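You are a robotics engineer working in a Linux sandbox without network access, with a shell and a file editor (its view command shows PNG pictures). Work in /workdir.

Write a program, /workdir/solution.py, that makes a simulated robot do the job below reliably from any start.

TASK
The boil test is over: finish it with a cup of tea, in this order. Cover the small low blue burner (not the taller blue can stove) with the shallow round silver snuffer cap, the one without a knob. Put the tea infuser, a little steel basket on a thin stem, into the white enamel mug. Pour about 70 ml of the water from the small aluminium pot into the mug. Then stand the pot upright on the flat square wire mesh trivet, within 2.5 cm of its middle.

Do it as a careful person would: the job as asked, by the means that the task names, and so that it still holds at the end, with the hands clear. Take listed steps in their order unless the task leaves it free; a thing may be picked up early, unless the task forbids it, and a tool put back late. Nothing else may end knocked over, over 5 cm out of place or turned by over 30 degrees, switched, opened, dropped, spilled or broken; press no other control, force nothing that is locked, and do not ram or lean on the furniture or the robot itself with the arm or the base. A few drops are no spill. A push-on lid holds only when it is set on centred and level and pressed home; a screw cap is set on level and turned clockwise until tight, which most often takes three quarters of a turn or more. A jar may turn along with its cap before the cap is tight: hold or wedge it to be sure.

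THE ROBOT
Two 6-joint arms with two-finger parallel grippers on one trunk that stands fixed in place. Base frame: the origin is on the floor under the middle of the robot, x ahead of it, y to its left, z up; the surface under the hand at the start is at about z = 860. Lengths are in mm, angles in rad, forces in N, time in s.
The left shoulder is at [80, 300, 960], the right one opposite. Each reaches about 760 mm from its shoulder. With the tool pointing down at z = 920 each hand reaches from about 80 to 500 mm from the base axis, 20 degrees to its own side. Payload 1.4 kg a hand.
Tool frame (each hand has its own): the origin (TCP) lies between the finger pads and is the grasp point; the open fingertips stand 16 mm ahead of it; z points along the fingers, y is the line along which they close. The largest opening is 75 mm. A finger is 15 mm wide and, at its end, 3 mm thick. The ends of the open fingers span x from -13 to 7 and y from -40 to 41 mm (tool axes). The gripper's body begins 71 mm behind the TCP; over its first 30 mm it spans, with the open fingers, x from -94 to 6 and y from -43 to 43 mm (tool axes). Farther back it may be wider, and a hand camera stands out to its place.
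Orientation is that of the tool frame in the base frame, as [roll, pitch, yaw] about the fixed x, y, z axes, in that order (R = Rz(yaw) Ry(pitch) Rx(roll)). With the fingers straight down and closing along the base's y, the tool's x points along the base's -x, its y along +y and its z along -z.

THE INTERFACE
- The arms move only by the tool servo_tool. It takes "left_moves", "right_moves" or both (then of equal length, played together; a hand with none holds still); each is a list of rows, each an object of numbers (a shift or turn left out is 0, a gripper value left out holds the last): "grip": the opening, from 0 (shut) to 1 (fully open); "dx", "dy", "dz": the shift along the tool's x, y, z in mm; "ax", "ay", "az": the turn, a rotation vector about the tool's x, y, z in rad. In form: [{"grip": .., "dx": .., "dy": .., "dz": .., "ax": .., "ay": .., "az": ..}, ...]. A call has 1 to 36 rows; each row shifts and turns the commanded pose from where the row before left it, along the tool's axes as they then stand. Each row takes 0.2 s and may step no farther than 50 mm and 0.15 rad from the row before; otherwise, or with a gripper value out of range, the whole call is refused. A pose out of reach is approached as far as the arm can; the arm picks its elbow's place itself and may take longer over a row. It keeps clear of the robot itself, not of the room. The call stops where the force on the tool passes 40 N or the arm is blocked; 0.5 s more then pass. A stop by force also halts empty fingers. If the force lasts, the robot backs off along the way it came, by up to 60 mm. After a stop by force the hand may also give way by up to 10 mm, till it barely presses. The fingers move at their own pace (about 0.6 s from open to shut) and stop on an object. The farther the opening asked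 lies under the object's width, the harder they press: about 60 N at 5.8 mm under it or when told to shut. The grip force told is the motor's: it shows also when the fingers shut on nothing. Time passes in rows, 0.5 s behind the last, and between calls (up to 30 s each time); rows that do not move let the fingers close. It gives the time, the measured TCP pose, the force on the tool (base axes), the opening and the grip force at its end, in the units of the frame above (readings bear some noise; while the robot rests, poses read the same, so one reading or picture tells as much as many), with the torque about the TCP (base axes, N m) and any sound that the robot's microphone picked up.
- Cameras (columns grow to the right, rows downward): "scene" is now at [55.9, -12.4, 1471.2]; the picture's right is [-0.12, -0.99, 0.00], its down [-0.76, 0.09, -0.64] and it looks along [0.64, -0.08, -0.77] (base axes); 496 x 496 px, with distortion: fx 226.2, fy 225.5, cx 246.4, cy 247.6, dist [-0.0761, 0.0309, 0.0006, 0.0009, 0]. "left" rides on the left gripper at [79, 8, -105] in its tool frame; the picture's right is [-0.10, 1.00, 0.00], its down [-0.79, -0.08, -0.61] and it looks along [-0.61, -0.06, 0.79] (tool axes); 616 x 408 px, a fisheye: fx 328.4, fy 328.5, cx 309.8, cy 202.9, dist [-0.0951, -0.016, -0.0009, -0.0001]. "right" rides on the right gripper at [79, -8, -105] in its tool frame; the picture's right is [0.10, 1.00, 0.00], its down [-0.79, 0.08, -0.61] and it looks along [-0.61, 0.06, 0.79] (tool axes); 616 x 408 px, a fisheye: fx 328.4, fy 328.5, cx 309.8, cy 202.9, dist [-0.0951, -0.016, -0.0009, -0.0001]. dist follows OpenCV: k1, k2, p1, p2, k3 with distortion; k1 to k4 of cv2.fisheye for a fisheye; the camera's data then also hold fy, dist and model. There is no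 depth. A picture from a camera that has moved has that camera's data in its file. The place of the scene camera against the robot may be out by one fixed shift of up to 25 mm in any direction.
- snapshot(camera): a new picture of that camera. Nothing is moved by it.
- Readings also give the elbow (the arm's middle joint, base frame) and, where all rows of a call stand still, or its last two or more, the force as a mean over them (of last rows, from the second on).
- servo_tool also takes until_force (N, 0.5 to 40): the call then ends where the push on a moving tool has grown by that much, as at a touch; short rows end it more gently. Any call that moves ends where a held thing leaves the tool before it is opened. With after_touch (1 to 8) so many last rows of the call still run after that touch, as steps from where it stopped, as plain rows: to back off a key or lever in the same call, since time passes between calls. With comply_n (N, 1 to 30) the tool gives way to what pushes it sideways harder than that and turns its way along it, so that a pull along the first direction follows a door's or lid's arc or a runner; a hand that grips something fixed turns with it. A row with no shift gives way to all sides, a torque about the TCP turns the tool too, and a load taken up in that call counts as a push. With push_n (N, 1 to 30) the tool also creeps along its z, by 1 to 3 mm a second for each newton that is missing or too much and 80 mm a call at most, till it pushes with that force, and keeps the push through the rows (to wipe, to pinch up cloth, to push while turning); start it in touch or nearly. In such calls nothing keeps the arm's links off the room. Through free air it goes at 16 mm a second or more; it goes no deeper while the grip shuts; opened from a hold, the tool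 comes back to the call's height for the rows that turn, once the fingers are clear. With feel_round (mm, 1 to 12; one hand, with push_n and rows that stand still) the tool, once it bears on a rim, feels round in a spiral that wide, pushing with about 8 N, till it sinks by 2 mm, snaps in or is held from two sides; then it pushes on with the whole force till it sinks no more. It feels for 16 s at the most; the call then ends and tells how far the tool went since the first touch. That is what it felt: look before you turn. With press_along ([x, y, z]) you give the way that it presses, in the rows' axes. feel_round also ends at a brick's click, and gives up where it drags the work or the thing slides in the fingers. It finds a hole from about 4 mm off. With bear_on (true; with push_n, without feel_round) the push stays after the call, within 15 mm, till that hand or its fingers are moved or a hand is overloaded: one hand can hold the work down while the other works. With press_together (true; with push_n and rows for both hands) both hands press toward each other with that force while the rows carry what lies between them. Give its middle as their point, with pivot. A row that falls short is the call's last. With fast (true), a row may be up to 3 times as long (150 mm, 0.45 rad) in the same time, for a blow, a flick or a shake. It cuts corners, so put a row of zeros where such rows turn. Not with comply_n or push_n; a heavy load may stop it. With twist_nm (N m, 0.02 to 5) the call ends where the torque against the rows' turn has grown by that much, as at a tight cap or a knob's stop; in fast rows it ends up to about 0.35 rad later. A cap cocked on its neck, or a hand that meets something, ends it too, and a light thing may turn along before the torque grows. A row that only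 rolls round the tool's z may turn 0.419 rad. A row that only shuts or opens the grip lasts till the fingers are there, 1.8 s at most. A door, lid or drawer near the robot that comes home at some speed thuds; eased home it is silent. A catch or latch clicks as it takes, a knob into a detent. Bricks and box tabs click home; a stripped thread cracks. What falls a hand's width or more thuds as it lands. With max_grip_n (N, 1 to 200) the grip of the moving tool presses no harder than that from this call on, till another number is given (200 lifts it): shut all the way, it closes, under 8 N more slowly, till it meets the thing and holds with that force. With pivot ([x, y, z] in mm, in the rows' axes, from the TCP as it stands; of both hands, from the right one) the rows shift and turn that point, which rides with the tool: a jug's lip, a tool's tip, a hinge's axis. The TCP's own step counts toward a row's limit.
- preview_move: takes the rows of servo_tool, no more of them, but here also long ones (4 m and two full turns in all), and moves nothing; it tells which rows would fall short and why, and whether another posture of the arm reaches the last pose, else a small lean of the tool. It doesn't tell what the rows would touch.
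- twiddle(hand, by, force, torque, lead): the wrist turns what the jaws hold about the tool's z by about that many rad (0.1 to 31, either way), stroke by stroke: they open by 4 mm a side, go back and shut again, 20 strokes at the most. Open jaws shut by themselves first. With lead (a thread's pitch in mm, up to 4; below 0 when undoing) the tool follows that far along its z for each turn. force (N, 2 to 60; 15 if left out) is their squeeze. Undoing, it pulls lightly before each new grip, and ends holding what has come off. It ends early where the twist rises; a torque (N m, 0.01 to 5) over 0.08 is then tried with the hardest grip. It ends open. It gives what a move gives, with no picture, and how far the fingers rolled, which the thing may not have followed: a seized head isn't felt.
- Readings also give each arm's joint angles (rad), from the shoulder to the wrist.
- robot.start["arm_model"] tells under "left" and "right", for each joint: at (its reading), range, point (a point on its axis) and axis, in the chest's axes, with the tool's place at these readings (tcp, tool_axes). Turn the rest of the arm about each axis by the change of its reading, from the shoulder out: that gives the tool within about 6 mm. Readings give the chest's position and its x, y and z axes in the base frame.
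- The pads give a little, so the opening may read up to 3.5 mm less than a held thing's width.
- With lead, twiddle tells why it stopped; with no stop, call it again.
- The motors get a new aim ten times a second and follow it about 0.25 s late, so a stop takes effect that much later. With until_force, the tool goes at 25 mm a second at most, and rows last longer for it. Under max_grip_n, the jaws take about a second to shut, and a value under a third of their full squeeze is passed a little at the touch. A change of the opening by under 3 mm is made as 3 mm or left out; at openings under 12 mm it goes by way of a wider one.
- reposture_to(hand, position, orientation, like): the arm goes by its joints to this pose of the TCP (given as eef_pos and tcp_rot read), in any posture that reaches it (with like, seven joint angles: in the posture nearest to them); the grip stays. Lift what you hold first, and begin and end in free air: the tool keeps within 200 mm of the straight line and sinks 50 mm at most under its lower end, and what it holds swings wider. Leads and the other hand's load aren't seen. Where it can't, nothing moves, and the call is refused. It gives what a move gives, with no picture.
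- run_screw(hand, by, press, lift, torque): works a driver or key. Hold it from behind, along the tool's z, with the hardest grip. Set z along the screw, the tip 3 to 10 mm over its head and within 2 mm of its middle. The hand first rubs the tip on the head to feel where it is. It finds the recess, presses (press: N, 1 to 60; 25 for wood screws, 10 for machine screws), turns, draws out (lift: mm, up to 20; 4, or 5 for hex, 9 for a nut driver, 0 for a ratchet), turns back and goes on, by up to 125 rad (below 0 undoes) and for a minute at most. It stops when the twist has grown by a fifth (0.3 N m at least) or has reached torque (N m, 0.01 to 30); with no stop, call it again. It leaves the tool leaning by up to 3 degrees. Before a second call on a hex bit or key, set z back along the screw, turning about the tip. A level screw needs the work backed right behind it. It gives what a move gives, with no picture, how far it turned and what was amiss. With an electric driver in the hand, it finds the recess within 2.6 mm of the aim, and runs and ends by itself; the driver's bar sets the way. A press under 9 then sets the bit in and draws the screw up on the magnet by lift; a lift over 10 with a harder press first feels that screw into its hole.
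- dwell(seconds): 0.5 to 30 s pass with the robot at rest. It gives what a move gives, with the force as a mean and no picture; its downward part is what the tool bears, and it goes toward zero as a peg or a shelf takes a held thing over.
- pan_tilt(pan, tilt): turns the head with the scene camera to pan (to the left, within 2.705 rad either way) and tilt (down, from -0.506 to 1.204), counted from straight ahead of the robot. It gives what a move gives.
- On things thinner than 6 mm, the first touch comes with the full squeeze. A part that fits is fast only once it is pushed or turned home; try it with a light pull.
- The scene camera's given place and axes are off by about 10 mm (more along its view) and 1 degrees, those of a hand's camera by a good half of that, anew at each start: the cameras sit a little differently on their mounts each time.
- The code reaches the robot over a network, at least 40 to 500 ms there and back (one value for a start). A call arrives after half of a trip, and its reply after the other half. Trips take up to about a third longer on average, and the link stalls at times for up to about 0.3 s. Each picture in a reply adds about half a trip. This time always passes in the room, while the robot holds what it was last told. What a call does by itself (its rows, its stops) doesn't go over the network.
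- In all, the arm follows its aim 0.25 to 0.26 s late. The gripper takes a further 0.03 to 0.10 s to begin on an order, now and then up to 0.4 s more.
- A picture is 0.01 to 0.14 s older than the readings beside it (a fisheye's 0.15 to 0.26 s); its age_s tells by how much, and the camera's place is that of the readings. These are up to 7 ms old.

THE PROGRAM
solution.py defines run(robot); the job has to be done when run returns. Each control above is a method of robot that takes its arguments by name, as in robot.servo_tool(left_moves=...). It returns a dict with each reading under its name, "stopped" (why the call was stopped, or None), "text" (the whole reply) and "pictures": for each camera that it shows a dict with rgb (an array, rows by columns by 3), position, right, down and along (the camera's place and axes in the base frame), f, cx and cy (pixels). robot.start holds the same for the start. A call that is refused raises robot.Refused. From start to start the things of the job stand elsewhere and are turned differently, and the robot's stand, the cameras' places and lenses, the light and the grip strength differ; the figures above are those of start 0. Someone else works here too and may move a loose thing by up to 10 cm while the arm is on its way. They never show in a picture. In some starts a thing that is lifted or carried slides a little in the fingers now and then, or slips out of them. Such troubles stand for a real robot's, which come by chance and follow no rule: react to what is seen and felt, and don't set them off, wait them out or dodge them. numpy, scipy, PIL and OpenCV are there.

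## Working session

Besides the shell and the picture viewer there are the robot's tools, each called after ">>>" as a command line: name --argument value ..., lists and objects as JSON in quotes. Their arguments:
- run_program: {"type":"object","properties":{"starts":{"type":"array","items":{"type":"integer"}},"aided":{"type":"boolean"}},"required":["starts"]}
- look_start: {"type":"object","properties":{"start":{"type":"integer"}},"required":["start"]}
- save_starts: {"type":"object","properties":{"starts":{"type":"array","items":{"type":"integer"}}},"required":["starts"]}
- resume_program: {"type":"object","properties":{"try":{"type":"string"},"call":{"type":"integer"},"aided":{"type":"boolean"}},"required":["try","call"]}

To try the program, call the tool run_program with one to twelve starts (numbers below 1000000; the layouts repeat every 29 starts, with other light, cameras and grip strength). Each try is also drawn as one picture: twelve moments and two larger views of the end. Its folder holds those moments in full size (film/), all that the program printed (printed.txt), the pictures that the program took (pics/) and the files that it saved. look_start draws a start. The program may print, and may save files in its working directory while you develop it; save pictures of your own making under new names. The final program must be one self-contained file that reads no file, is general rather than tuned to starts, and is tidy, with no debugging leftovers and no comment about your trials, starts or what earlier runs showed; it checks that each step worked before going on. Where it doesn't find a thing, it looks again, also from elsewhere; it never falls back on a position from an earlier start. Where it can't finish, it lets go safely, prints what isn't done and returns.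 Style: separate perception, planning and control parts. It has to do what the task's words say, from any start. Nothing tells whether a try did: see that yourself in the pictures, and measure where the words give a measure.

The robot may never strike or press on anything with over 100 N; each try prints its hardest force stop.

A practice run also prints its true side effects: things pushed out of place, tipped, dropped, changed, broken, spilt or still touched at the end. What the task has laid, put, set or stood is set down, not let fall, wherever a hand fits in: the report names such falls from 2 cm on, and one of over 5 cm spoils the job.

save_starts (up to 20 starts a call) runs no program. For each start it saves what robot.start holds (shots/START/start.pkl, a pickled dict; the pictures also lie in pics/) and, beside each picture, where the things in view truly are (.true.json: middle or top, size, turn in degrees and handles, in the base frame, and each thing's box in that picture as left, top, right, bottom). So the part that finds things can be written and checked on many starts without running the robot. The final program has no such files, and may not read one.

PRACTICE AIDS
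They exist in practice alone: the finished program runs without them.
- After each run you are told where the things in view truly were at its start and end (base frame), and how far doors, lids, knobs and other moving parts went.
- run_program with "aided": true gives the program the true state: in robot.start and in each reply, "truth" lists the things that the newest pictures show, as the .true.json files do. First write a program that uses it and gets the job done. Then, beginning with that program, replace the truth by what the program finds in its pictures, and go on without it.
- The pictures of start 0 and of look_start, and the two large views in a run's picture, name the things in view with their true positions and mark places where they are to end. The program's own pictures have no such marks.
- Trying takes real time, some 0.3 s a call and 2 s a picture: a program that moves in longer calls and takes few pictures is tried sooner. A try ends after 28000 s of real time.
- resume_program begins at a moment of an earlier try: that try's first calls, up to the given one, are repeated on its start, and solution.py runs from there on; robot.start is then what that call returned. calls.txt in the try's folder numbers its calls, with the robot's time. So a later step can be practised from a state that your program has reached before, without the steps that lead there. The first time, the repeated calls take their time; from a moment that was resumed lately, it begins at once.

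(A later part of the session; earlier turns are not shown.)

>>> run_program --starts '[34,1,11,18]' --aided true

```text
start 34: the program ran to its end; ended at 333 s after 183 calls; force stops 0; side effects: none; picture: runs/019_start34/film.png
truly, at the start (base frame, mm): silver snuffer cap middle [625.0, 105.0, 871.0], turned 62.0 degrees; small blue burner middle [646.0, 13.0, 873.0], turned -89.0 degrees; steel tea infuser middle [358.0, 122.0, 912.0], turned 79.0 degrees; enamel mug middle [383.0, -279.0, 900.0], turned -166.0 degrees; aluminium pot middle [667.0, -93.0, 891.0], turned 49.0 degrees; mesh trivet top top [495.0, -20.0, 862.0], turned -90.0 degrees; scale power button middle [669.0, -232.0, 876.0], slid to -0.0 (shut 0.0, open 2.0); scale tare button middle [693.0, -315.0, 876.0], slid to -0.0 (shut 0.0, open 2.0); black digital scale middle [736.0, -257.0, 869.0], turned -74.0 degrees; white bottle cap middle [740.0, -395.0, 867.0], turned -90.0 degrees; green long lighter middle [619.0, 413.0, 870.0], turned -86.0 degrees; square mesh trivet middle [495.0, -20.0, 861.0], turned -90.0 degrees; teaspoon middle [605.0, -550.0, 867.0], turned -87.0 degrees; aluminium heat sheet middle [694.0, -20.0, 861.0], turned -90.0 degrees; stopwatch start button middle [717.0, 442.0, 878.0], slid to -0.0 (shut 0.0, open 2.0); aluminium pot lid middle [745.0, 355.0, 870.0], turned -90.0 degrees
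truly, at the end (base frame, mm): silver snuffer cap middle [643.0, 14.0, 879.0], turned 53.0 degrees; small blue burner middle [646.0, 13.0, 873.0], turned -89.0 degrees; steel tea infuser middle [382.0, -277.0, 916.0], turned 29.0 degrees; enamel mug middle [384.0, -279.0, 900.0], turned -166.0 degrees; aluminium pot middle [667.0, -93.0, 891.0], turned 49.0 degrees; mesh trivet top top [495.0, -20.0, 862.0], turned -90.0 degrees; green long lighter middle [619.0, 413.0, 870.0], turned -86.0 degrees; teaspoon middle [605.0, -550.0, 867.0], turned -87.0 degrees; scale tare button middle [693.0, -315.0, 876.0], slid to -0.0 (shut 0.0, open 2.0)
truly, parts that move: scale power button slides from 0 (shut) to 2 (open) mm: -0 at the start, -0 to -0 on the way, -0 at the end; scale tare button slides from 0 (shut) to 2 (open) mm: -0 at the start, -0 to -0 on the way, -0 at the end; stopwatch start button slides from 0 (shut) to 2 (open) mm: -0 at the start, -0 to -0 on the way, -0 at the end; thermometer power button slides from 0 (shut) to 2 (open) mm: -0 at the start, -0 to -0 on the way, -0 at the end; lighter trigger slides from 0 (shut) to 3 (open) mm: -0 at the start, -0 to -0 on the way, -0 at the end; stopwatch reset button slides from 0 (shut) to 2 (open) mm: -0 at the start, -0 to -0 on the way, -0 at the end

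start 1: the program ran to its end; ended at 512 s after 256 calls; force stops 0; side effects: none; picture: runs/019_start1/film.png
truly, at the start (base frame, mm): silver snuffer cap middle [622.0, 147.0, 871.0], turned -111.0 degrees; small blue burner middle [626.0, 8.0, 873.0], turned -140.0 degrees; steel tea infuser middle [540.0, 152.0, 912.0], turned -136.0 degrees; enamel mug middle [556.0, -243.0, 900.0], turned 116.0 degrees; aluminium pot middle [757.0, -48.0, 891.0], turned 93.0 degrees; mesh trivet top top [495.0, 30.0, 862.0], turned -90.0 degrees; square mesh trivet middle [495.0, 30.0, 861.0], turned -90.0 degrees; lighter trigger middle [617.0, 490.0, 881.0], slid to -0.0 (shut 0.0, open 3.0); scale power button middle [669.0, -182.0, 876.0], slid to -0.0 (shut 0.0, open 2.0); scale tare button middle [693.0, -265.0, 876.0], slid to -0.0 (shut 0.0, open 2.0); green long lighter middle [619.0, 463.0, 870.0], turned -86.0 degrees; teaspoon middle [605.0, -500.0, 867.0], turned -87.0 degrees; white bottle cap middle [740.0, -345.0, 867.0], turned -90.0 degrees; black digital scale middle [736.0, -207.0, 869.0], turned -74.0 degrees; aluminium pot lid middle [745.0, 405.0, 870.0], turned -90.0 degrees; stopwatch start button middle [717.0, 492.0, 878.0], slid to -0.0 (shut 0.0, open 2.0)
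truly, at the end (base frame, mm): silver snuffer cap middle [631.0, 7.0, 879.0], turned -70.0 degrees; small blue burner middle [628.0, 11.0, 873.0], turned -139.0 degrees; steel tea infuser middle [551.0, -257.0, 916.0], turned -174.0 degrees; enamel mug middle [556.0, -243.0, 900.0], turned 116.0 degrees; aluminium pot middle [757.0, -48.0, 891.0], turned 93.0 degrees; mesh trivet top top [495.0, 30.0, 862.0], turned -90.0 degrees; green long lighter middle [619.0, 463.0, 870.0], turned -86.0 degrees; teaspoon middle [605.0, -500.0, 867.0], turned -87.0 degrees
truly, parts that move: lighter trigger slides from 0 (shut) to 3 (open) mm: -0 at the start, -0 to -0 on the way, -0 at the end; scale power button slides from 0 (shut) to 2 (open) mm: -0 at the start, -0 to -0 on the way, -0 at the end; scale tare button slides from 0 (shut) to 2 (open) mm: -0 at the start, -0 to -0 on the way, -0 at the end; stopwatch start button slides from 0 (shut) to 2 (open) mm: -0 at the start, -0 to -0 on the way, -0 at the end; stopwatch reset button slides from 0 (shut) to 2 (open) mm: -0 at the start, -0 to -0 on the way, -0 at the end; thermometer power button slides from 0 (shut) to 2 (open) mm: -0 at the start, -0 to -0 on the way, -0 at the end; thermometer unit button slides from 0 (shut) to 2 (open) mm: -0 at the start, -0 to -0 on the way, -0 at the end

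start 11: the program ran to its end; ended at 534 s after 303 calls; force stops 0; side effects: none; picture: runs/019_start11/film.png
truly, at the start (base frame, mm): silver snuffer cap middle [683.0, 219.0, 871.0], turned -7.0 degrees; small blue burner middle [700.0, 145.0, 873.0], turned -90.0 degrees; steel tea infuser middle [426.0, 180.0, 912.0], turned -89.0 degrees; enamel mug middle [560.0, -24.0, 900.0], turned 75.0 degrees; aluminium pot middle [734.0, 50.0, 891.0], turned 159.0 degrees; mesh trivet top top [545.0, 130.0, 862.0], turned -90.0 degrees; square mesh trivet middle [545.0, 130.0, 861.0], turned -90.0 degrees; teaspoon middle [655.0, -400.0, 867.0], turned -87.0 degrees; aluminium heat sheet middle [744.0, 130.0, 861.0], turned -90.0 degrees; scale power button middle [719.0, -82.0, 876.0], slid to -0.0 (shut 0.0, open 2.0); sponge middle [690.0, -565.0, 876.0]; white bottle cap middle [790.0, -245.0, 867.0], turned -90.0 degrees; lighter trigger middle [667.0, 590.0, 881.0], slid to -0.0 (shut 0.0, open 3.0); green long lighter middle [669.0, 563.0, 870.0], turned -86.0 degrees; small mesh pot stand middle [789.0, 168.0, 880.0], turned -62.0 degrees; black digital scale middle [786.0, -107.0, 869.0], turned -74.0 degrees
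truly, at the end (base frame, mm): silver snuffer cap middle [698.0, 144.0, 879.0], turned 15.0 degrees; small blue burner middle [700.0, 145.0, 873.0], turned -90.0 degrees; steel tea infuser middle [540.0, -27.0, 916.0], turned -112.0 degrees; enamel mug middle [560.0, -24.0, 900.0], turned 75.0 degrees; aluminium pot middle [548.0, 125.0, 891.0], turned 170.0 degrees; mesh trivet top top [545.0, 130.0, 862.0], turned -90.0 degrees; teaspoon middle [655.0, -400.0, 867.0], turned -87.0 degrees; square mesh trivet middle [545.0, 130.0, 861.0], turned -90.0 degrees; sponge middle [690.0, -565.0, 876.0]; green long lighter middle [669.0, 563.0, 870.0], turned -86.0 degrees
truly, parts that move: scale power button slides from 0 (shut) to 2 (open) mm: -0 at the start, -0 to -0 on the way, -0 at the end; lighter trigger slides from 0 (shut) to 3 (open) mm: -0 at the start, -0 to -0 on the way, -0 at the end; scale tare button slides from 0 (shut) to 2 (open) mm: -0 at the start, -0 to -0 on the way, -0 at the end

start 18: the simulator could not run this start; take another
```

```bash
cd /workdir/dev; python3 sm.py 019
```

```text
## 019_start1 search 0.70 0.66 0.82 0.64 0.64 0.75 0.20 0.11 unlocated 0 mount 0.98 0.97
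  pick snuffer cap c49 left l46 s-60 (13, 23) ; rdy 0.78 [-0.74 -2.35 -2.06] ; L.69 ; SETBACK 69 there is no clear way for the snuffer cap ; pick snuffer cap c87 left l42 s-55 (5, 18) ; rdy 0.73 [-1.97 -4.87 -1.01] ; L.64 ; L.78 ; L.69 ; L.65 ; cfm 0.56 [4.04 -2.19 1.87] ; down[3.74 -0.45 7.36] ; L.59 v21[0.7, -0.3, -0.8, 0.0, 4.5] ; END [-2.2 3.04 8.] bur 0.00 sight 0.0 wide 0.16 [-14 -14] cap [631, 7, 879] tilt 0 z [870, 889] burner [628, 11, 873] tilt 0 z [862, 884]
  pick infuser c157 right l54 s0 (24, 26) ; rdy 0.73 [0.06 0.07 4.27] ; shut 10.1[-0.16 -0.66 -6.03] ; L.52 ; L.31 v28[1.0, -0.4, -7.0, 0.0, -0.8] ; L.25 ; down[6.52 0.46 5.87] ; L.03 v30[-14.3, -0.7, -15.8, 0.0, -10.1] ; END inf 0.27 sight 1.0 wide 0.27 [-5 0] infuser [551, -257, 916] tilt 0 z [864, 969] mug [556, -243, 900] tilt 0 z [860, 940] ; SETBACK 201 the infuser isn't in the mug ; Not done: put the infuser into the mug; pour the water and stand the pot on the trivet (the infuser isn't to be seen)
## 019_start11 search 0.63 0.70 0.76 0.62 0.63 0.73 unlocated 0 mount 0.99 0.99
  pick snuffer cap c49 left l48 s-30 (24, 18) ; rdy 0.67 [-3.19 0.59 1.09] ; L.65 ; SETBACK 70 the snuffer cap can't be set down there as it is held ; pick snuffer cap c88 left l48 s-30 (24, 18) ; rdy 0.64 [-2.5 -0.03 0.16] ; L.73 ; L.72 ; L.66 ; L.67 ; cfm 0.85 [-2.34 0.5 1.12] ; L.64 ; END [-2.31 -1.35 8.] bur 0.00 sight 0.0 wide 0.14 [-14 -14] cap [698, 144, 879] tilt 0 z [870, 889] burner [700, 145, 873] tilt 0 z [862, 884]
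  pick infuser c146 right l40 s0 (24, 12) ; rdy 0.63 [0.72 3.83 5.61] ; shut 10.0[-1.95 -0.54 -6.93] ; L.53 ; L.49 ; L.61 v28[-0.3, -0.1, -0.6, -0.0, -3.8] ; L.20 v29[-14.7, -0.2, -1.9, -0.0, -10.5] ; END inf 0.32 sight 1.0 wide 0.32 [0 0] infuser [540, -27, 916] tilt 0 z [864, 969] mug [560, -24, 900] tilt 0 z [860, 940]
   w0.22 93.2 v32 left True 811 1533 [-1. -0.9 -0.7 0.2 0. -0.2] 4 ;  w0.73 100.8 v33 left True 1316 2242 [0.3 0.6 0.1 -0. -0. 0.] 0 ;  w0.32 88.5 v34 left True 868 1441 [-0.1 0.1 -0.1 0. -0. -0.1] 0 ;  w0.74 102.3 handle -198 pot [734, 50, 891] yaw 159.0 tilt 0 z [862, 920] ; pick pot c210 left l64 s-10 (13, 34) ; rdy 0.61 [-0.02 0.01 -0.37] ; L.33 ; L.37 ; L.41 ; pour c248 34.2 73.6 way 50 hand -5 ; L.26 ; cfm 0.48 [-4.6 0.53 2.82] ; L.27 ; L.35 ; L.40 ; L.37 ;  w0.59 21.3 v46 left True 912 1695 [0.1 0.7 0.4 -0. 0. 0.] 1 ;  w0.63 17.9 v47 left True 991 1399 [0.1 -0.4 -0.4 0.1 0. 0.1] 1 ;  w0.66 19.6 handle -195 pot [548, 125, 891] yaw 170.0 tilt 0 z [862, 921] ; END tri 0.72 [1 0] [3.67 -0.77 2.] trivet [545, 130, 861] tilt 0 z [860, 862] ; POURED 81.94509486168069
## 019_start18 search unlocated 0 mount
  
## 019_start34 search 0.54 0.63 0.73 0.55 0.43 0.75 0.15 0.22 unlocated 1 mount 0.91 0.97
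  pick snuffer cap c48 left l50 s0 (24, 20) ; rdy 0.68 [-1.51 -3.02 1.06] ; L.75 ; L.76 ; L.76 ; cfm 0.84 [-0.41 -4.29 4.51] ; L.72 ; END [-2. -2.24 8.] bur 0.00 sight 0.0 wide 0.16 [-14 -14] cap [643, 14, 879] tilt 0 z [870, 889] burner [646, 13, 873] tilt 0 z [862, 884]
  pick infuser c99 right l28 s0 (24, 0) ; rdy 0.61 [-0.62 1.27 1.79] ; L.58 ; L.53 ; down[5.45 -0.49 3.57] ; L.20 v23[2.6, -0.4, -19.1, 0.0, 5.2] ; END inf 0.23 sight 1.0 wide 0.20 [0 2] infuser [382, -277, 916] tilt 0 z [864, 969] mug [384, -279, 900] tilt 0 z [860, 940] ; SETBACK 132 the infuser isn't in the mug ; Not done: put the infuser into the mug; pour the water and stand the pot on the trivet (the infuser isn't to be seen)
```

```bash
cd /workdir/dev && wc -l src/*.py && cat src/1_base.py src/2_view.py
```

```text
  109 src/1_base.py
  334 src/2_view.py
  363 src/3_things.py
  108 src/4_kin.py
  278 src/5_plan.py
  117 src/6_arm.py
  444 src/7_job.py
   46 src/devtools.py
 1799 total
"""Snuff the burner, put the infuser in the mug, pour 70 ml and stand the pot on the trivet.

Lengths are in mm, angles in rad and volumes in ml; places are in the base frame unless said otherwise.
"""
from copy import copy
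from dataclasses import dataclass
from functools import lru_cache
from itertools import product

import cv2
import numpy as np
from scipy.linalg import block_diag
from scipy.ndimage import gaussian_filter1d
from scipy.optimize import brentq
from scipy.spatial.transform import Rotation

BENCH_Z = 860.0
SHEET_Z = BENCH_Z + 1.5
OPENING = 75.0
UP = np.array([0.0, 0.0, 1.0])
DEG = np.pi / 180


class Trouble(Exception):
    """A step can't be done."""


class Setback(Trouble):
    """A step has gone wrong, but may be tried again."""


# ======================================================================================
# Geometry
# ======================================================================================

def unit(v):
    return v / np.linalg.norm(v, axis=-1, keepdims=True)


def turn(vector):
    return Rotation.from_rotvec(vector).as_matrix()


def turn_vector(matrix):
    return Rotation.from_matrix(matrix).as_rotvec()


def heading(angle):
    return np.stack([np.cos(angle), np.sin(angle), np.zeros(np.shape(angle))], -1)


def bearing(v):
    return np.arctan2(v[..., 1], v[..., 0])


def wrap(angle):
    return (angle + np.pi) % (2 * np.pi) - np.pi


def apart(a, b):
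    """Distance as seen from above."""
    return np.linalg.norm((a - b)[..., :2], axis=-1)


def lattice(*axes):
    return np.stack(np.meshgrid(*axes, indexing="ij"), -1).reshape(-1, len(axes))


def level_grid(xs, ys, z):
    return lattice(xs, ys, [z]).reshape(len(xs), len(ys), 3)


def on_bench(places):
    """Whether places lie in the part of the bench that the hands can work in."""
    return (places[..., 0] > 280) & (places[..., 0] < 850) & (np.abs(places[..., 1]) < 460)


@dataclass(frozen=True)
class Pose:
    pos: np.ndarray
    R: np.ndarray

    @property
    def z(self):
        return self.R[:, 2]

    def __matmul__(self, other):
        return Pose(self.pos + self.R @ other.pos, self.R @ other.R)

    def __sub__(self, other):
        """The shift and turn, in base axes, that lead from the other pose to this one."""
        return np.r_[self.pos - other.pos, turn_vector(self.R @ other.R.T)]

    def __add__(self, step):
        return Pose(self.pos + step[:3], turn(step[3:]) @ self.R)

    def shifted(self, shift):
        return Pose(self.pos + shift, self.R)

    def levelled(self, height):
        return Pose(np.r_[self.pos[:2], height], turn(UP * bearing(self.R[:, 0])))

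    def inverse(self):
        return Pose(-self.R.T @ self.pos, self.R.T)

    def apply(self, points):
        return np.asarray(points) @ self.R.T + self.pos


# ======================================================================================
# Perception: cameras and their true poses
# ======================================================================================

def blur(image, sigma):
    return cv2.GaussianBlur(image, (0, 0), sigma)


def sample(image, pixels):
    """Interpolated values of an image at any array of pixel places; zero outside."""
    flat = np.clip(pixels, -9, 9999).reshape(-1, 2).astype(np.float32)
    rows = np.pad(flat, ((0, -len(flat) % 512), (0, 0))).reshape(-1, 512, 2)
    values = cv2.remap(image, rows, None, cv2.INTER_LINEAR).reshape((-1,) + image.shape[2:])
    return values[:len(flat)].reshape(pixels.shape[:-1] + image.shape[2:])


def flanks(line, reach):
    """The pixels to the left and to the right of each piece of a line of pixels."""
    middle = (line[..., 1:, :] + line[..., :-1, :]) / 2
    normal = reach * unit(np.diff(line, axis=-2) + 1e-9)[..., ::-1] * [-1, 1]
    return middle - normal, middle + normal


def across(image, line, reach):
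    left, right = flanks(line, reach)
    return sample(image, right) - sample(image, left)


def climb(score, start, steps, rounds=5):
    """Coarse-to-fine search near a start for the parameters that score best."""
    best, steps = np.array(start, float), np.array(steps, float)
    moves = lattice(*[[0, -1, 1] if step else [0] for step in steps])
    for _ in range(rounds):
        for _ in range(12):
            values = score(best + moves * steps)
            best = best + moves[values.argmax()] * steps
            if values.argmax() == 0:
                break
        steps /= 2
    return best, values.max()


class View:
    """A picture with its lens, the pose read for its camera and the best known true pose."""

    def __init__(self, camera, picture):
        self.camera = camera
        self.rgb = picture["rgb"].astype(np.float32)
        self.cues = None
        self.focal = np.array([picture["f"], picture.get("fy", picture["f"])])
        self.centre = np.array([picture["cx"], picture["cy"]])
        self.dist = np.array(picture.get("dist", np.zeros(5)), float)
        self.fisheye = picture.get("model") == "fisheye"
        axes = np.column_stack([picture[k] for k in ("right", "down", "along")])
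        self.pose = self.read = Pose(np.array(picture["position"], float), turn(turn_vector(axes)))
        self.error_basis = np.eye(6)
        self.clear = self.field()

    def field(self):
        """Which pixels the lens fills."""
        field = np.pad(np.ones(np.subtract(self.rgb.shape[:2], 4), np.float32), 2)
        if self.fisheye:
            rows, cols = np.indices(field.shape)
            field[np.hypot(cols - self.centre[0], rows - self.centre[1]) > 0.92 * self.focal[0]] = 0
        return field

    def whole(self):
        view = copy(self)
        view.clear = self.field()
        return view

    def project(self, points):
        x, y, z = np.moveaxis((points - self.pose.pos) @ self.pose.R, -1, 0)
        k = self.dist
        if self.fisheye:
            r = np.hypot(x, y) + 1e-9
            t = np.minimum(np.arctan2(r, z), 1.4)
            gain = t * np.polyval([k[3], k[2], k[1], k[0], 1], t * t) / r
            a, b = x * gain, y * gain
        else:
            z = np.maximum(z, 1.0)
            x, y = x / z, y / z
            r2 = x * x + y * y
            gain = np.polyval([k[4], k[1], k[0], 1], r2)
            a = x * gain + 2 * k[2] * x * y + k[3] * (r2 + 2 * x * x)
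            b = y * gain + k[2] * (r2 + 2 * y * y) + 2 * k[3] * x * y
        return np.stack([a, b], -1) * self.focal + self.centre

    def edge_width(self, places):
        """The blur, in pixels, that suits the edges of things at these places."""
        pixels_per_mm = self.focal[0] / np.linalg.norm(places - self.pose.pos, axis=-1)
        return np.array([0.8, 1.5, 2.5])[np.digitize(pixels_per_mm, [0.7, 1.4])]

    def without(self, *polygons, margin=3):
        """The same view with these parts out of sight."""
        hidden = np.zeros(self.clear.shape, np.uint8)
        for polygon in polygons:
            cv2.fillPoly(hidden, [np.clip(polygon, -3000, 3000).astype(np.int32)], 1)
        view = copy(self)
        view.clear = self.clear * (cv2.dilate(hidden, np.ones((2 * margin + 1,) * 2, np.uint8)) == 0)
        return view


FINGER_OUTLINE = np.array([
    [-54, 3, -38], [-38.5, 1.3, -22.5], [-22.5, 0.1, -6.5], [-10, -0.7, 6], [-3.5, -0.6, 12.5], [2, 0.9, 18],
    [5.7, 1.7, 14.7], [6.3, 3, 10.7], [6.3, 5.2, -1.5], [6.3, 8, -15], [6.3, 17, -37], [6.3, 23, -50],
    [6.3, 24, -75], [-80, 3, -75]])
PALM_OUTLINE = np.array([[6, -62, -70], [-70, -45, -50], [-70, 0, -45], [-70, 45, -50], [6, 62, -70],
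                         [6, 62, -130], [6, -62, -130]])


def finger_outlines(gap):
    """The fingers' outlines as the hand's camera sees them, in tool axes."""
    return [(FINGER_OUTLINE + [0, gap / 2, 0]) * [1, side, 1] for side in (-1, 1)]


def find_mount(view, tool, gap):
    """How well the fingers' outline is found, and the camera's true pose in tool axes that it gives."""
    red = blur(view.rgb[..., 0], 1.0) + 10
    knots = np.arange(1, 10.01, 0.25)
    lines = [tool.apply(np.column_stack([np.interp(knots, range(len(outline)), c) for c in outline.T]))
             for outline in finger_outlines(gap)]
    lines = np.array([lines[0], lines[1][::-1]])

    def rise(shifts, image, reach):
        return across(image, view.project(lines + (shifts @ view.pose.R.T)[:, None, None]), reach)

    sideways = np.arange(-20, 21, 1.25)
    shifts = lattice(sideways, sideways, np.arange(-20, 21, 4))
    rough = np.tanh(rise(shifts, np.log(red), 3) / 0.3).mean((1, 2))
    shift, _ = climb(lambda s: rise(s, red, 1.2).mean((1, 2)), shifts[rough.argmax()], [0.6, 0.6, 2])
    return rough.max(), tool.inverse() @ view.pose.shifted(-view.pose.R @ shift)


class Overhead:
    """A view of the bench top redrawn as seen from straight above."""

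    CELL = 1.5
    GRID = level_grid(np.arange(280, 940, CELL), np.arange(-520, 520, CELL), BENCH_Z)

    def __init__(self, view):
        self.view, self.pose = view, view.pose
        pixels = view.project(self.GRID)
        rgb = sample(view.rgb, pixels) + 8
        distance = np.linalg.norm(self.GRID - view.pose.pos, axis=-1)
        steep = max(view.pose.pos[2] - BENCH_Z, 1) / distance
        self.grain = (distance / view.focal[0] / np.sqrt(steep) / self.CELL).astype(np.float32)
        usable = (sample(view.clear, pixels) > 0.99) & (steep > 0.22) & (self.grain < 4)
        self.usable = usable.astype(np.float32)
        self.light = np.log(rgb.mean(-1))
        smooth = blur(rgb, 1.5)
        redness = np.log(smooth[..., 0] / smooth[..., 1])
        wood = usable & (redness > 0.12) & (redness < 0.6)
        sheet = usable & (redness <= 0.12) & (self.light > (np.median(self.light[wood]) if wood.any() else 0) + 0.1)
        self.flat, self.sheet = (wood | sheet).astype(np.float32), sheet.astype(np.float32)

    def texture(self, sigma):
        def mean(s):
            return blur(self.light * self.usable, s) / (blur(self.usable, s) + 1e-6)
        return np.tanh((mean(sigma) - mean(6)) / 0.08) * self.usable

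    def outdated(self):
        return np.abs((self.view.pose - self.pose) * [1, 1, 1, 300, 300, 300]).max() > 0.7

    def shared_detail(self, other):
        return (self.usable * other.usable / (self.grain ** 2 + other.grain ** 2 + 3)).sum()


def patch_offset(patch, window):
    """Where a patch lies from the middle of a window, and how sharply that is known; None if it isn't there."""
    score = cv2.matchTemplate(window, patch, cv2.TM_CCOEFF_NORMED)
    _, best, _, (v, u) = cv2.minMaxLoc(score)
    if best < 0.6 or min(u, v) == 0 or max(u, v) == len(score) - 1:
        return None
    s = score[u - 1:u + 2, v - 1:v + 2].astype(float)
    cross = (s[0, 2] + s[2, 0] - s[0, 0] - s[2, 2]) / 4
    curve = np.array([[2 * best - s[0, 1] - s[2, 1], cross], [cross, 2 * best - s[1, 0] - s[1, 2]]])
    if np.linalg.det(curve) < 1e-5:
        return None
    step = np.linalg.solve(curve, [(s[2, 1] - s[0, 1]) / 2, (s[1, 2] - s[1, 0]) / 2])
    return np.array([u, v]) - len(score) // 2 + np.clip(step, -1, 1), np.linalg.cholesky(curve * 12 / (1.04 - best)).T


class Ties:
    """The rays along which two views see the same bits of the bench's texture."""

    PATCH = 14

    def __init__(self, top_a, top_b, search):
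        self.a, self.b = top_a.view, top_b.view
        n, edge = self.PATCH, self.PATCH + search
        both, flat, sheet = (cv2.blur(image, (2 * n + 1,) * 2)
                             for image in (top_a.usable * top_b.usable, top_a.flat, top_a.sheet))
        good = np.pad(((both > 0.97) & (flat > 0.8))[edge:-edge, edge:-edge], edge)
        places = np.argwhere(good[::n, ::n]) * n
        self.tried, self.count = len(places), 0
        if self.tried < 8:
            return
        coarser = np.median(top_b.grain[good]) ** 2 - np.median(top_a.grain[good]) ** 2
        image_a = top_a.texture(np.sqrt(0.6 + 0.6 * max(coarser, 0)))
        image_b = top_b.texture(np.sqrt(0.6 + 0.6 * max(-coarser, 0)))
        found = []
        for i, j in places:
            hit = patch_offset(image_a[i - n:i + n + 1, j - n:j + n + 1],
                               image_b[i - edge:i + edge + 1, j - edge:j + edge + 1])
            if hit:
                found.append((Overhead.GRID[i, j], [*hit[0], 0], hit[1], min(1, 1.5 * sheet[i, j])))
        if len(found) < 8:
            return
        here, offset, sharp, on_sheet = map(np.array, zip(*found))
        reach = here + offset * Overhead.CELL - top_b.pose.pos
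        onto_bench = np.eye(3)[:2] - reach[:, :2, None] / reach[:, 2, None, None] * UP
        self.gain = sharp @ onto_bench @ top_b.pose.R * np.linalg.norm(reach, axis=1)[:, None, None] / Overhead.CELL
        self.rays = unit(here - top_a.pose.pos) @ top_a.pose.R
        self.z = BENCH_Z + (SHEET_Z - BENCH_Z) * on_sheet
        self.count = len(found)

    def misfit(self):
        """The residuals, and their derivatives by the shift and turn of either camera."""
        a, b = self.a.pose, self.b.pose
        rays = self.rays @ a.R.T
        out = rays * ((self.z - a.pos[2]) / np.minimum(rays[:, 2], -0.02))[:, None]
        back = a.pos + out - b.pos
        length = np.linalg.norm(back, axis=1)[:, None, None]
        gain = self.gain @ b.R.T / length
        error = gain @ back[:, :, None]
        gain = gain - error * back[:, None] / length ** 2
        slide = gain @ (np.eye(3) - out[:, :, None] / out[:, 2, None, None] * UP)
        by_a = np.concatenate([slide, np.cross(out[:, None], slide)], 2)
        by_b = -np.concatenate([gain, np.cross(back[:, None], gain)], 2)
        return error[..., 0], by_a, by_b


class BenchMap:
    """Finds true camera poses from the bench's texture, and learns from them how the read poses err.

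    Each camera's error is linear in a few unknowns, whose spreads are given.
    """

    UNEXPLAINED = np.diag([0.9] * 3 + [0.22 * DEG] * 3) ** 2
    TIE_WORTH = 0.1
    MOSTLY_BARE = lattice(np.arange(330, 561, 10), np.arange(-400, 401, 10), [BENCH_Z])

    def __init__(self, spreads):
        self.spreads = spreads
        self.belief = {camera: (np.zeros(len(s)), np.diag(s ** 2)) for camera, s in spreads.items()}
        self.tops, self.ties, self.wood = [], [], {}

    def balance(self, view):
        """Gives the view its cues, by the colour that the bench's wood had in that camera's first view."""
        if view.camera not in self.wood:
            pixels = view.project(self.MOSTLY_BARE)
            self.wood[view.camera] = np.median(sample(view.rgb, pixels)[sample(view.clear, pixels) > 0.99], axis=0)
        view.cues = Cues(view.rgb, self.wood[view.camera])
        return view

    def error(self, camera, basis):
        return basis @ self.belief[camera][0]

    def adjust(self, views, expected, covariance, all_ties, softness):
        """Moves the views' cameras to where the ties and the expected poses agree best."""
        index = {view: slice(6 * i, 6 * i + 6) for i, view in enumerate(views)}
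        prior = np.linalg.inv(covariance)
        for soft in softness:
            H, g = prior.copy(), prior @ np.concatenate([v.pose - e for v, e in zip(views, expected)])
            for ties in all_ties:
                error, by_a, by_b = ties.misfit()
                weight = self.TIE_WORTH ** 0.5 / (1 + (error ** 2).sum(1) / soft ** 2)
                parts = [(index[view], (J * weight[:, None, None]).reshape(-1, 6))
                         for view, J in ((ties.a, by_a), (ties.b, by_b)) if view in index]
                for rows, J in parts:
                    g[rows] += J.T @ (error * weight[:, None]).ravel()
                    for cols, K in parts:
                        H[rows, cols] += J.T @ K
            for view, step in zip(views, -np.linalg.solve(H, g).reshape(-1, 6)):
                view.pose += step

    @staticmethod
    def consensus(all_ties, covariance):
        """The step of the camera that most ties vote for."""
        error, J, _ = (np.concatenate(part) for part in zip(*(ties.misfit() for ties in all_ties)))
        prior = np.linalg.inv(covariance)
        picks = np.random.default_rng(0).integers(len(error), size=(600, 3))
        A, b = J[picks].reshape(-1, 6, 6), error[picks].reshape(-1, 6, 1)
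        At = A.transpose(0, 2, 1)
        steps = -np.linalg.solve(At @ A + 16 * prior, At @ b)[..., 0]
        left = error + np.einsum("nij,kj->kni", J, steps)
        votes = np.exp(-(left ** 2).sum(-1) / 72).sum(1) - 0.3 * (steps @ prior * steps).sum(1)
        return steps[votes.argmax()]

    def expect(self, view):
        """Sets the view's pose by what is known of its camera's error, and gives that pose's covariance."""
        view.pose = view.read + self.error(view.camera, view.error_basis)
        return view.error_basis @ self.belief[view.camera][1] @ view.error_basis.T + self.UNEXPLAINED

    def locate(self, view):
        """Corrects the view's pose by the bench's texture and learns from it; tells whether that worked."""
        covariance = self.expect(view)
        expected = view.pose
        stages = [(34, 3, [10, 8, 6, 4, 3]), (9, 3, [10, 7, 5, 3, 3]), (3, 5, [2.5] * 5)]
        unsure = np.diag(covariance)[3:].max() > (0.8 * DEG) ** 2
        for search, partners, softness in stages[0 if unsure else 1:]:
            top = Overhead(view)
            tried = [Ties(top, other, search) for other in sorted(self.tops, key=top.shared_detail)[-partners:]]
            found = [ties for ties in tried if ties.count]
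            if not found:
                break
            if search > 10:
                view.pose += self.consensus(found, covariance)
            self.adjust([view], [expected], 4 * covariance, found, softness)
        agreeing = sum((np.linalg.norm(ties.misfit()[0], axis=1) < 2.5).sum() for ties in found)
        off = view.pose - expected
        view.info = (agreeing, sum(t.tried for t in tried), (off / [1, 1, 1, DEG, DEG, DEG]).round(1), round(off @ np.linalg.solve(covariance, off)))  #DEV
        if agreeing < max(60, 0.2 * sum(ties.tried for ties in tried)) or off @ np.linalg.solve(covariance, off) > 150:
            view.pose = expected
            return False
        self.add(view, found)
        return True

    def add(self, view, ties=()):
        self.ties += ties
        views = sorted([top.view for top in self.tops] + [view], key=lambda v: v.camera)
        groups = {v.camera: [w for w in views if w.camera == v.camera] for v in views}
        bases = {camera: np.vstack([v.error_basis for v in group]) for camera, group in groups.items()}
        blocks = {camera: (B * self.spreads[camera] ** 2) @ B.T + np.kron(np.eye(len(B) // 6), self.UNEXPLAINED)
                  for camera, B in bases.items()}
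        self.adjust(views, [v.read for v in views], block_diag(*blocks.values()), self.ties, [4, 3, 2.5, 2.5])
        for camera, B in bases.items():
            prior = np.diag(self.spreads[camera] ** 2)
            gain = prior @ B.T @ np.linalg.inv(blocks[camera])
            self.belief[camera] = gain @ np.concatenate([v.pose - v.read for v in groups[camera]]), prior - gain @ B @ prior
        self.tops = [Overhead(top.view) if top.outdated() else top for top in self.tops] + [Overhead(view)]
```

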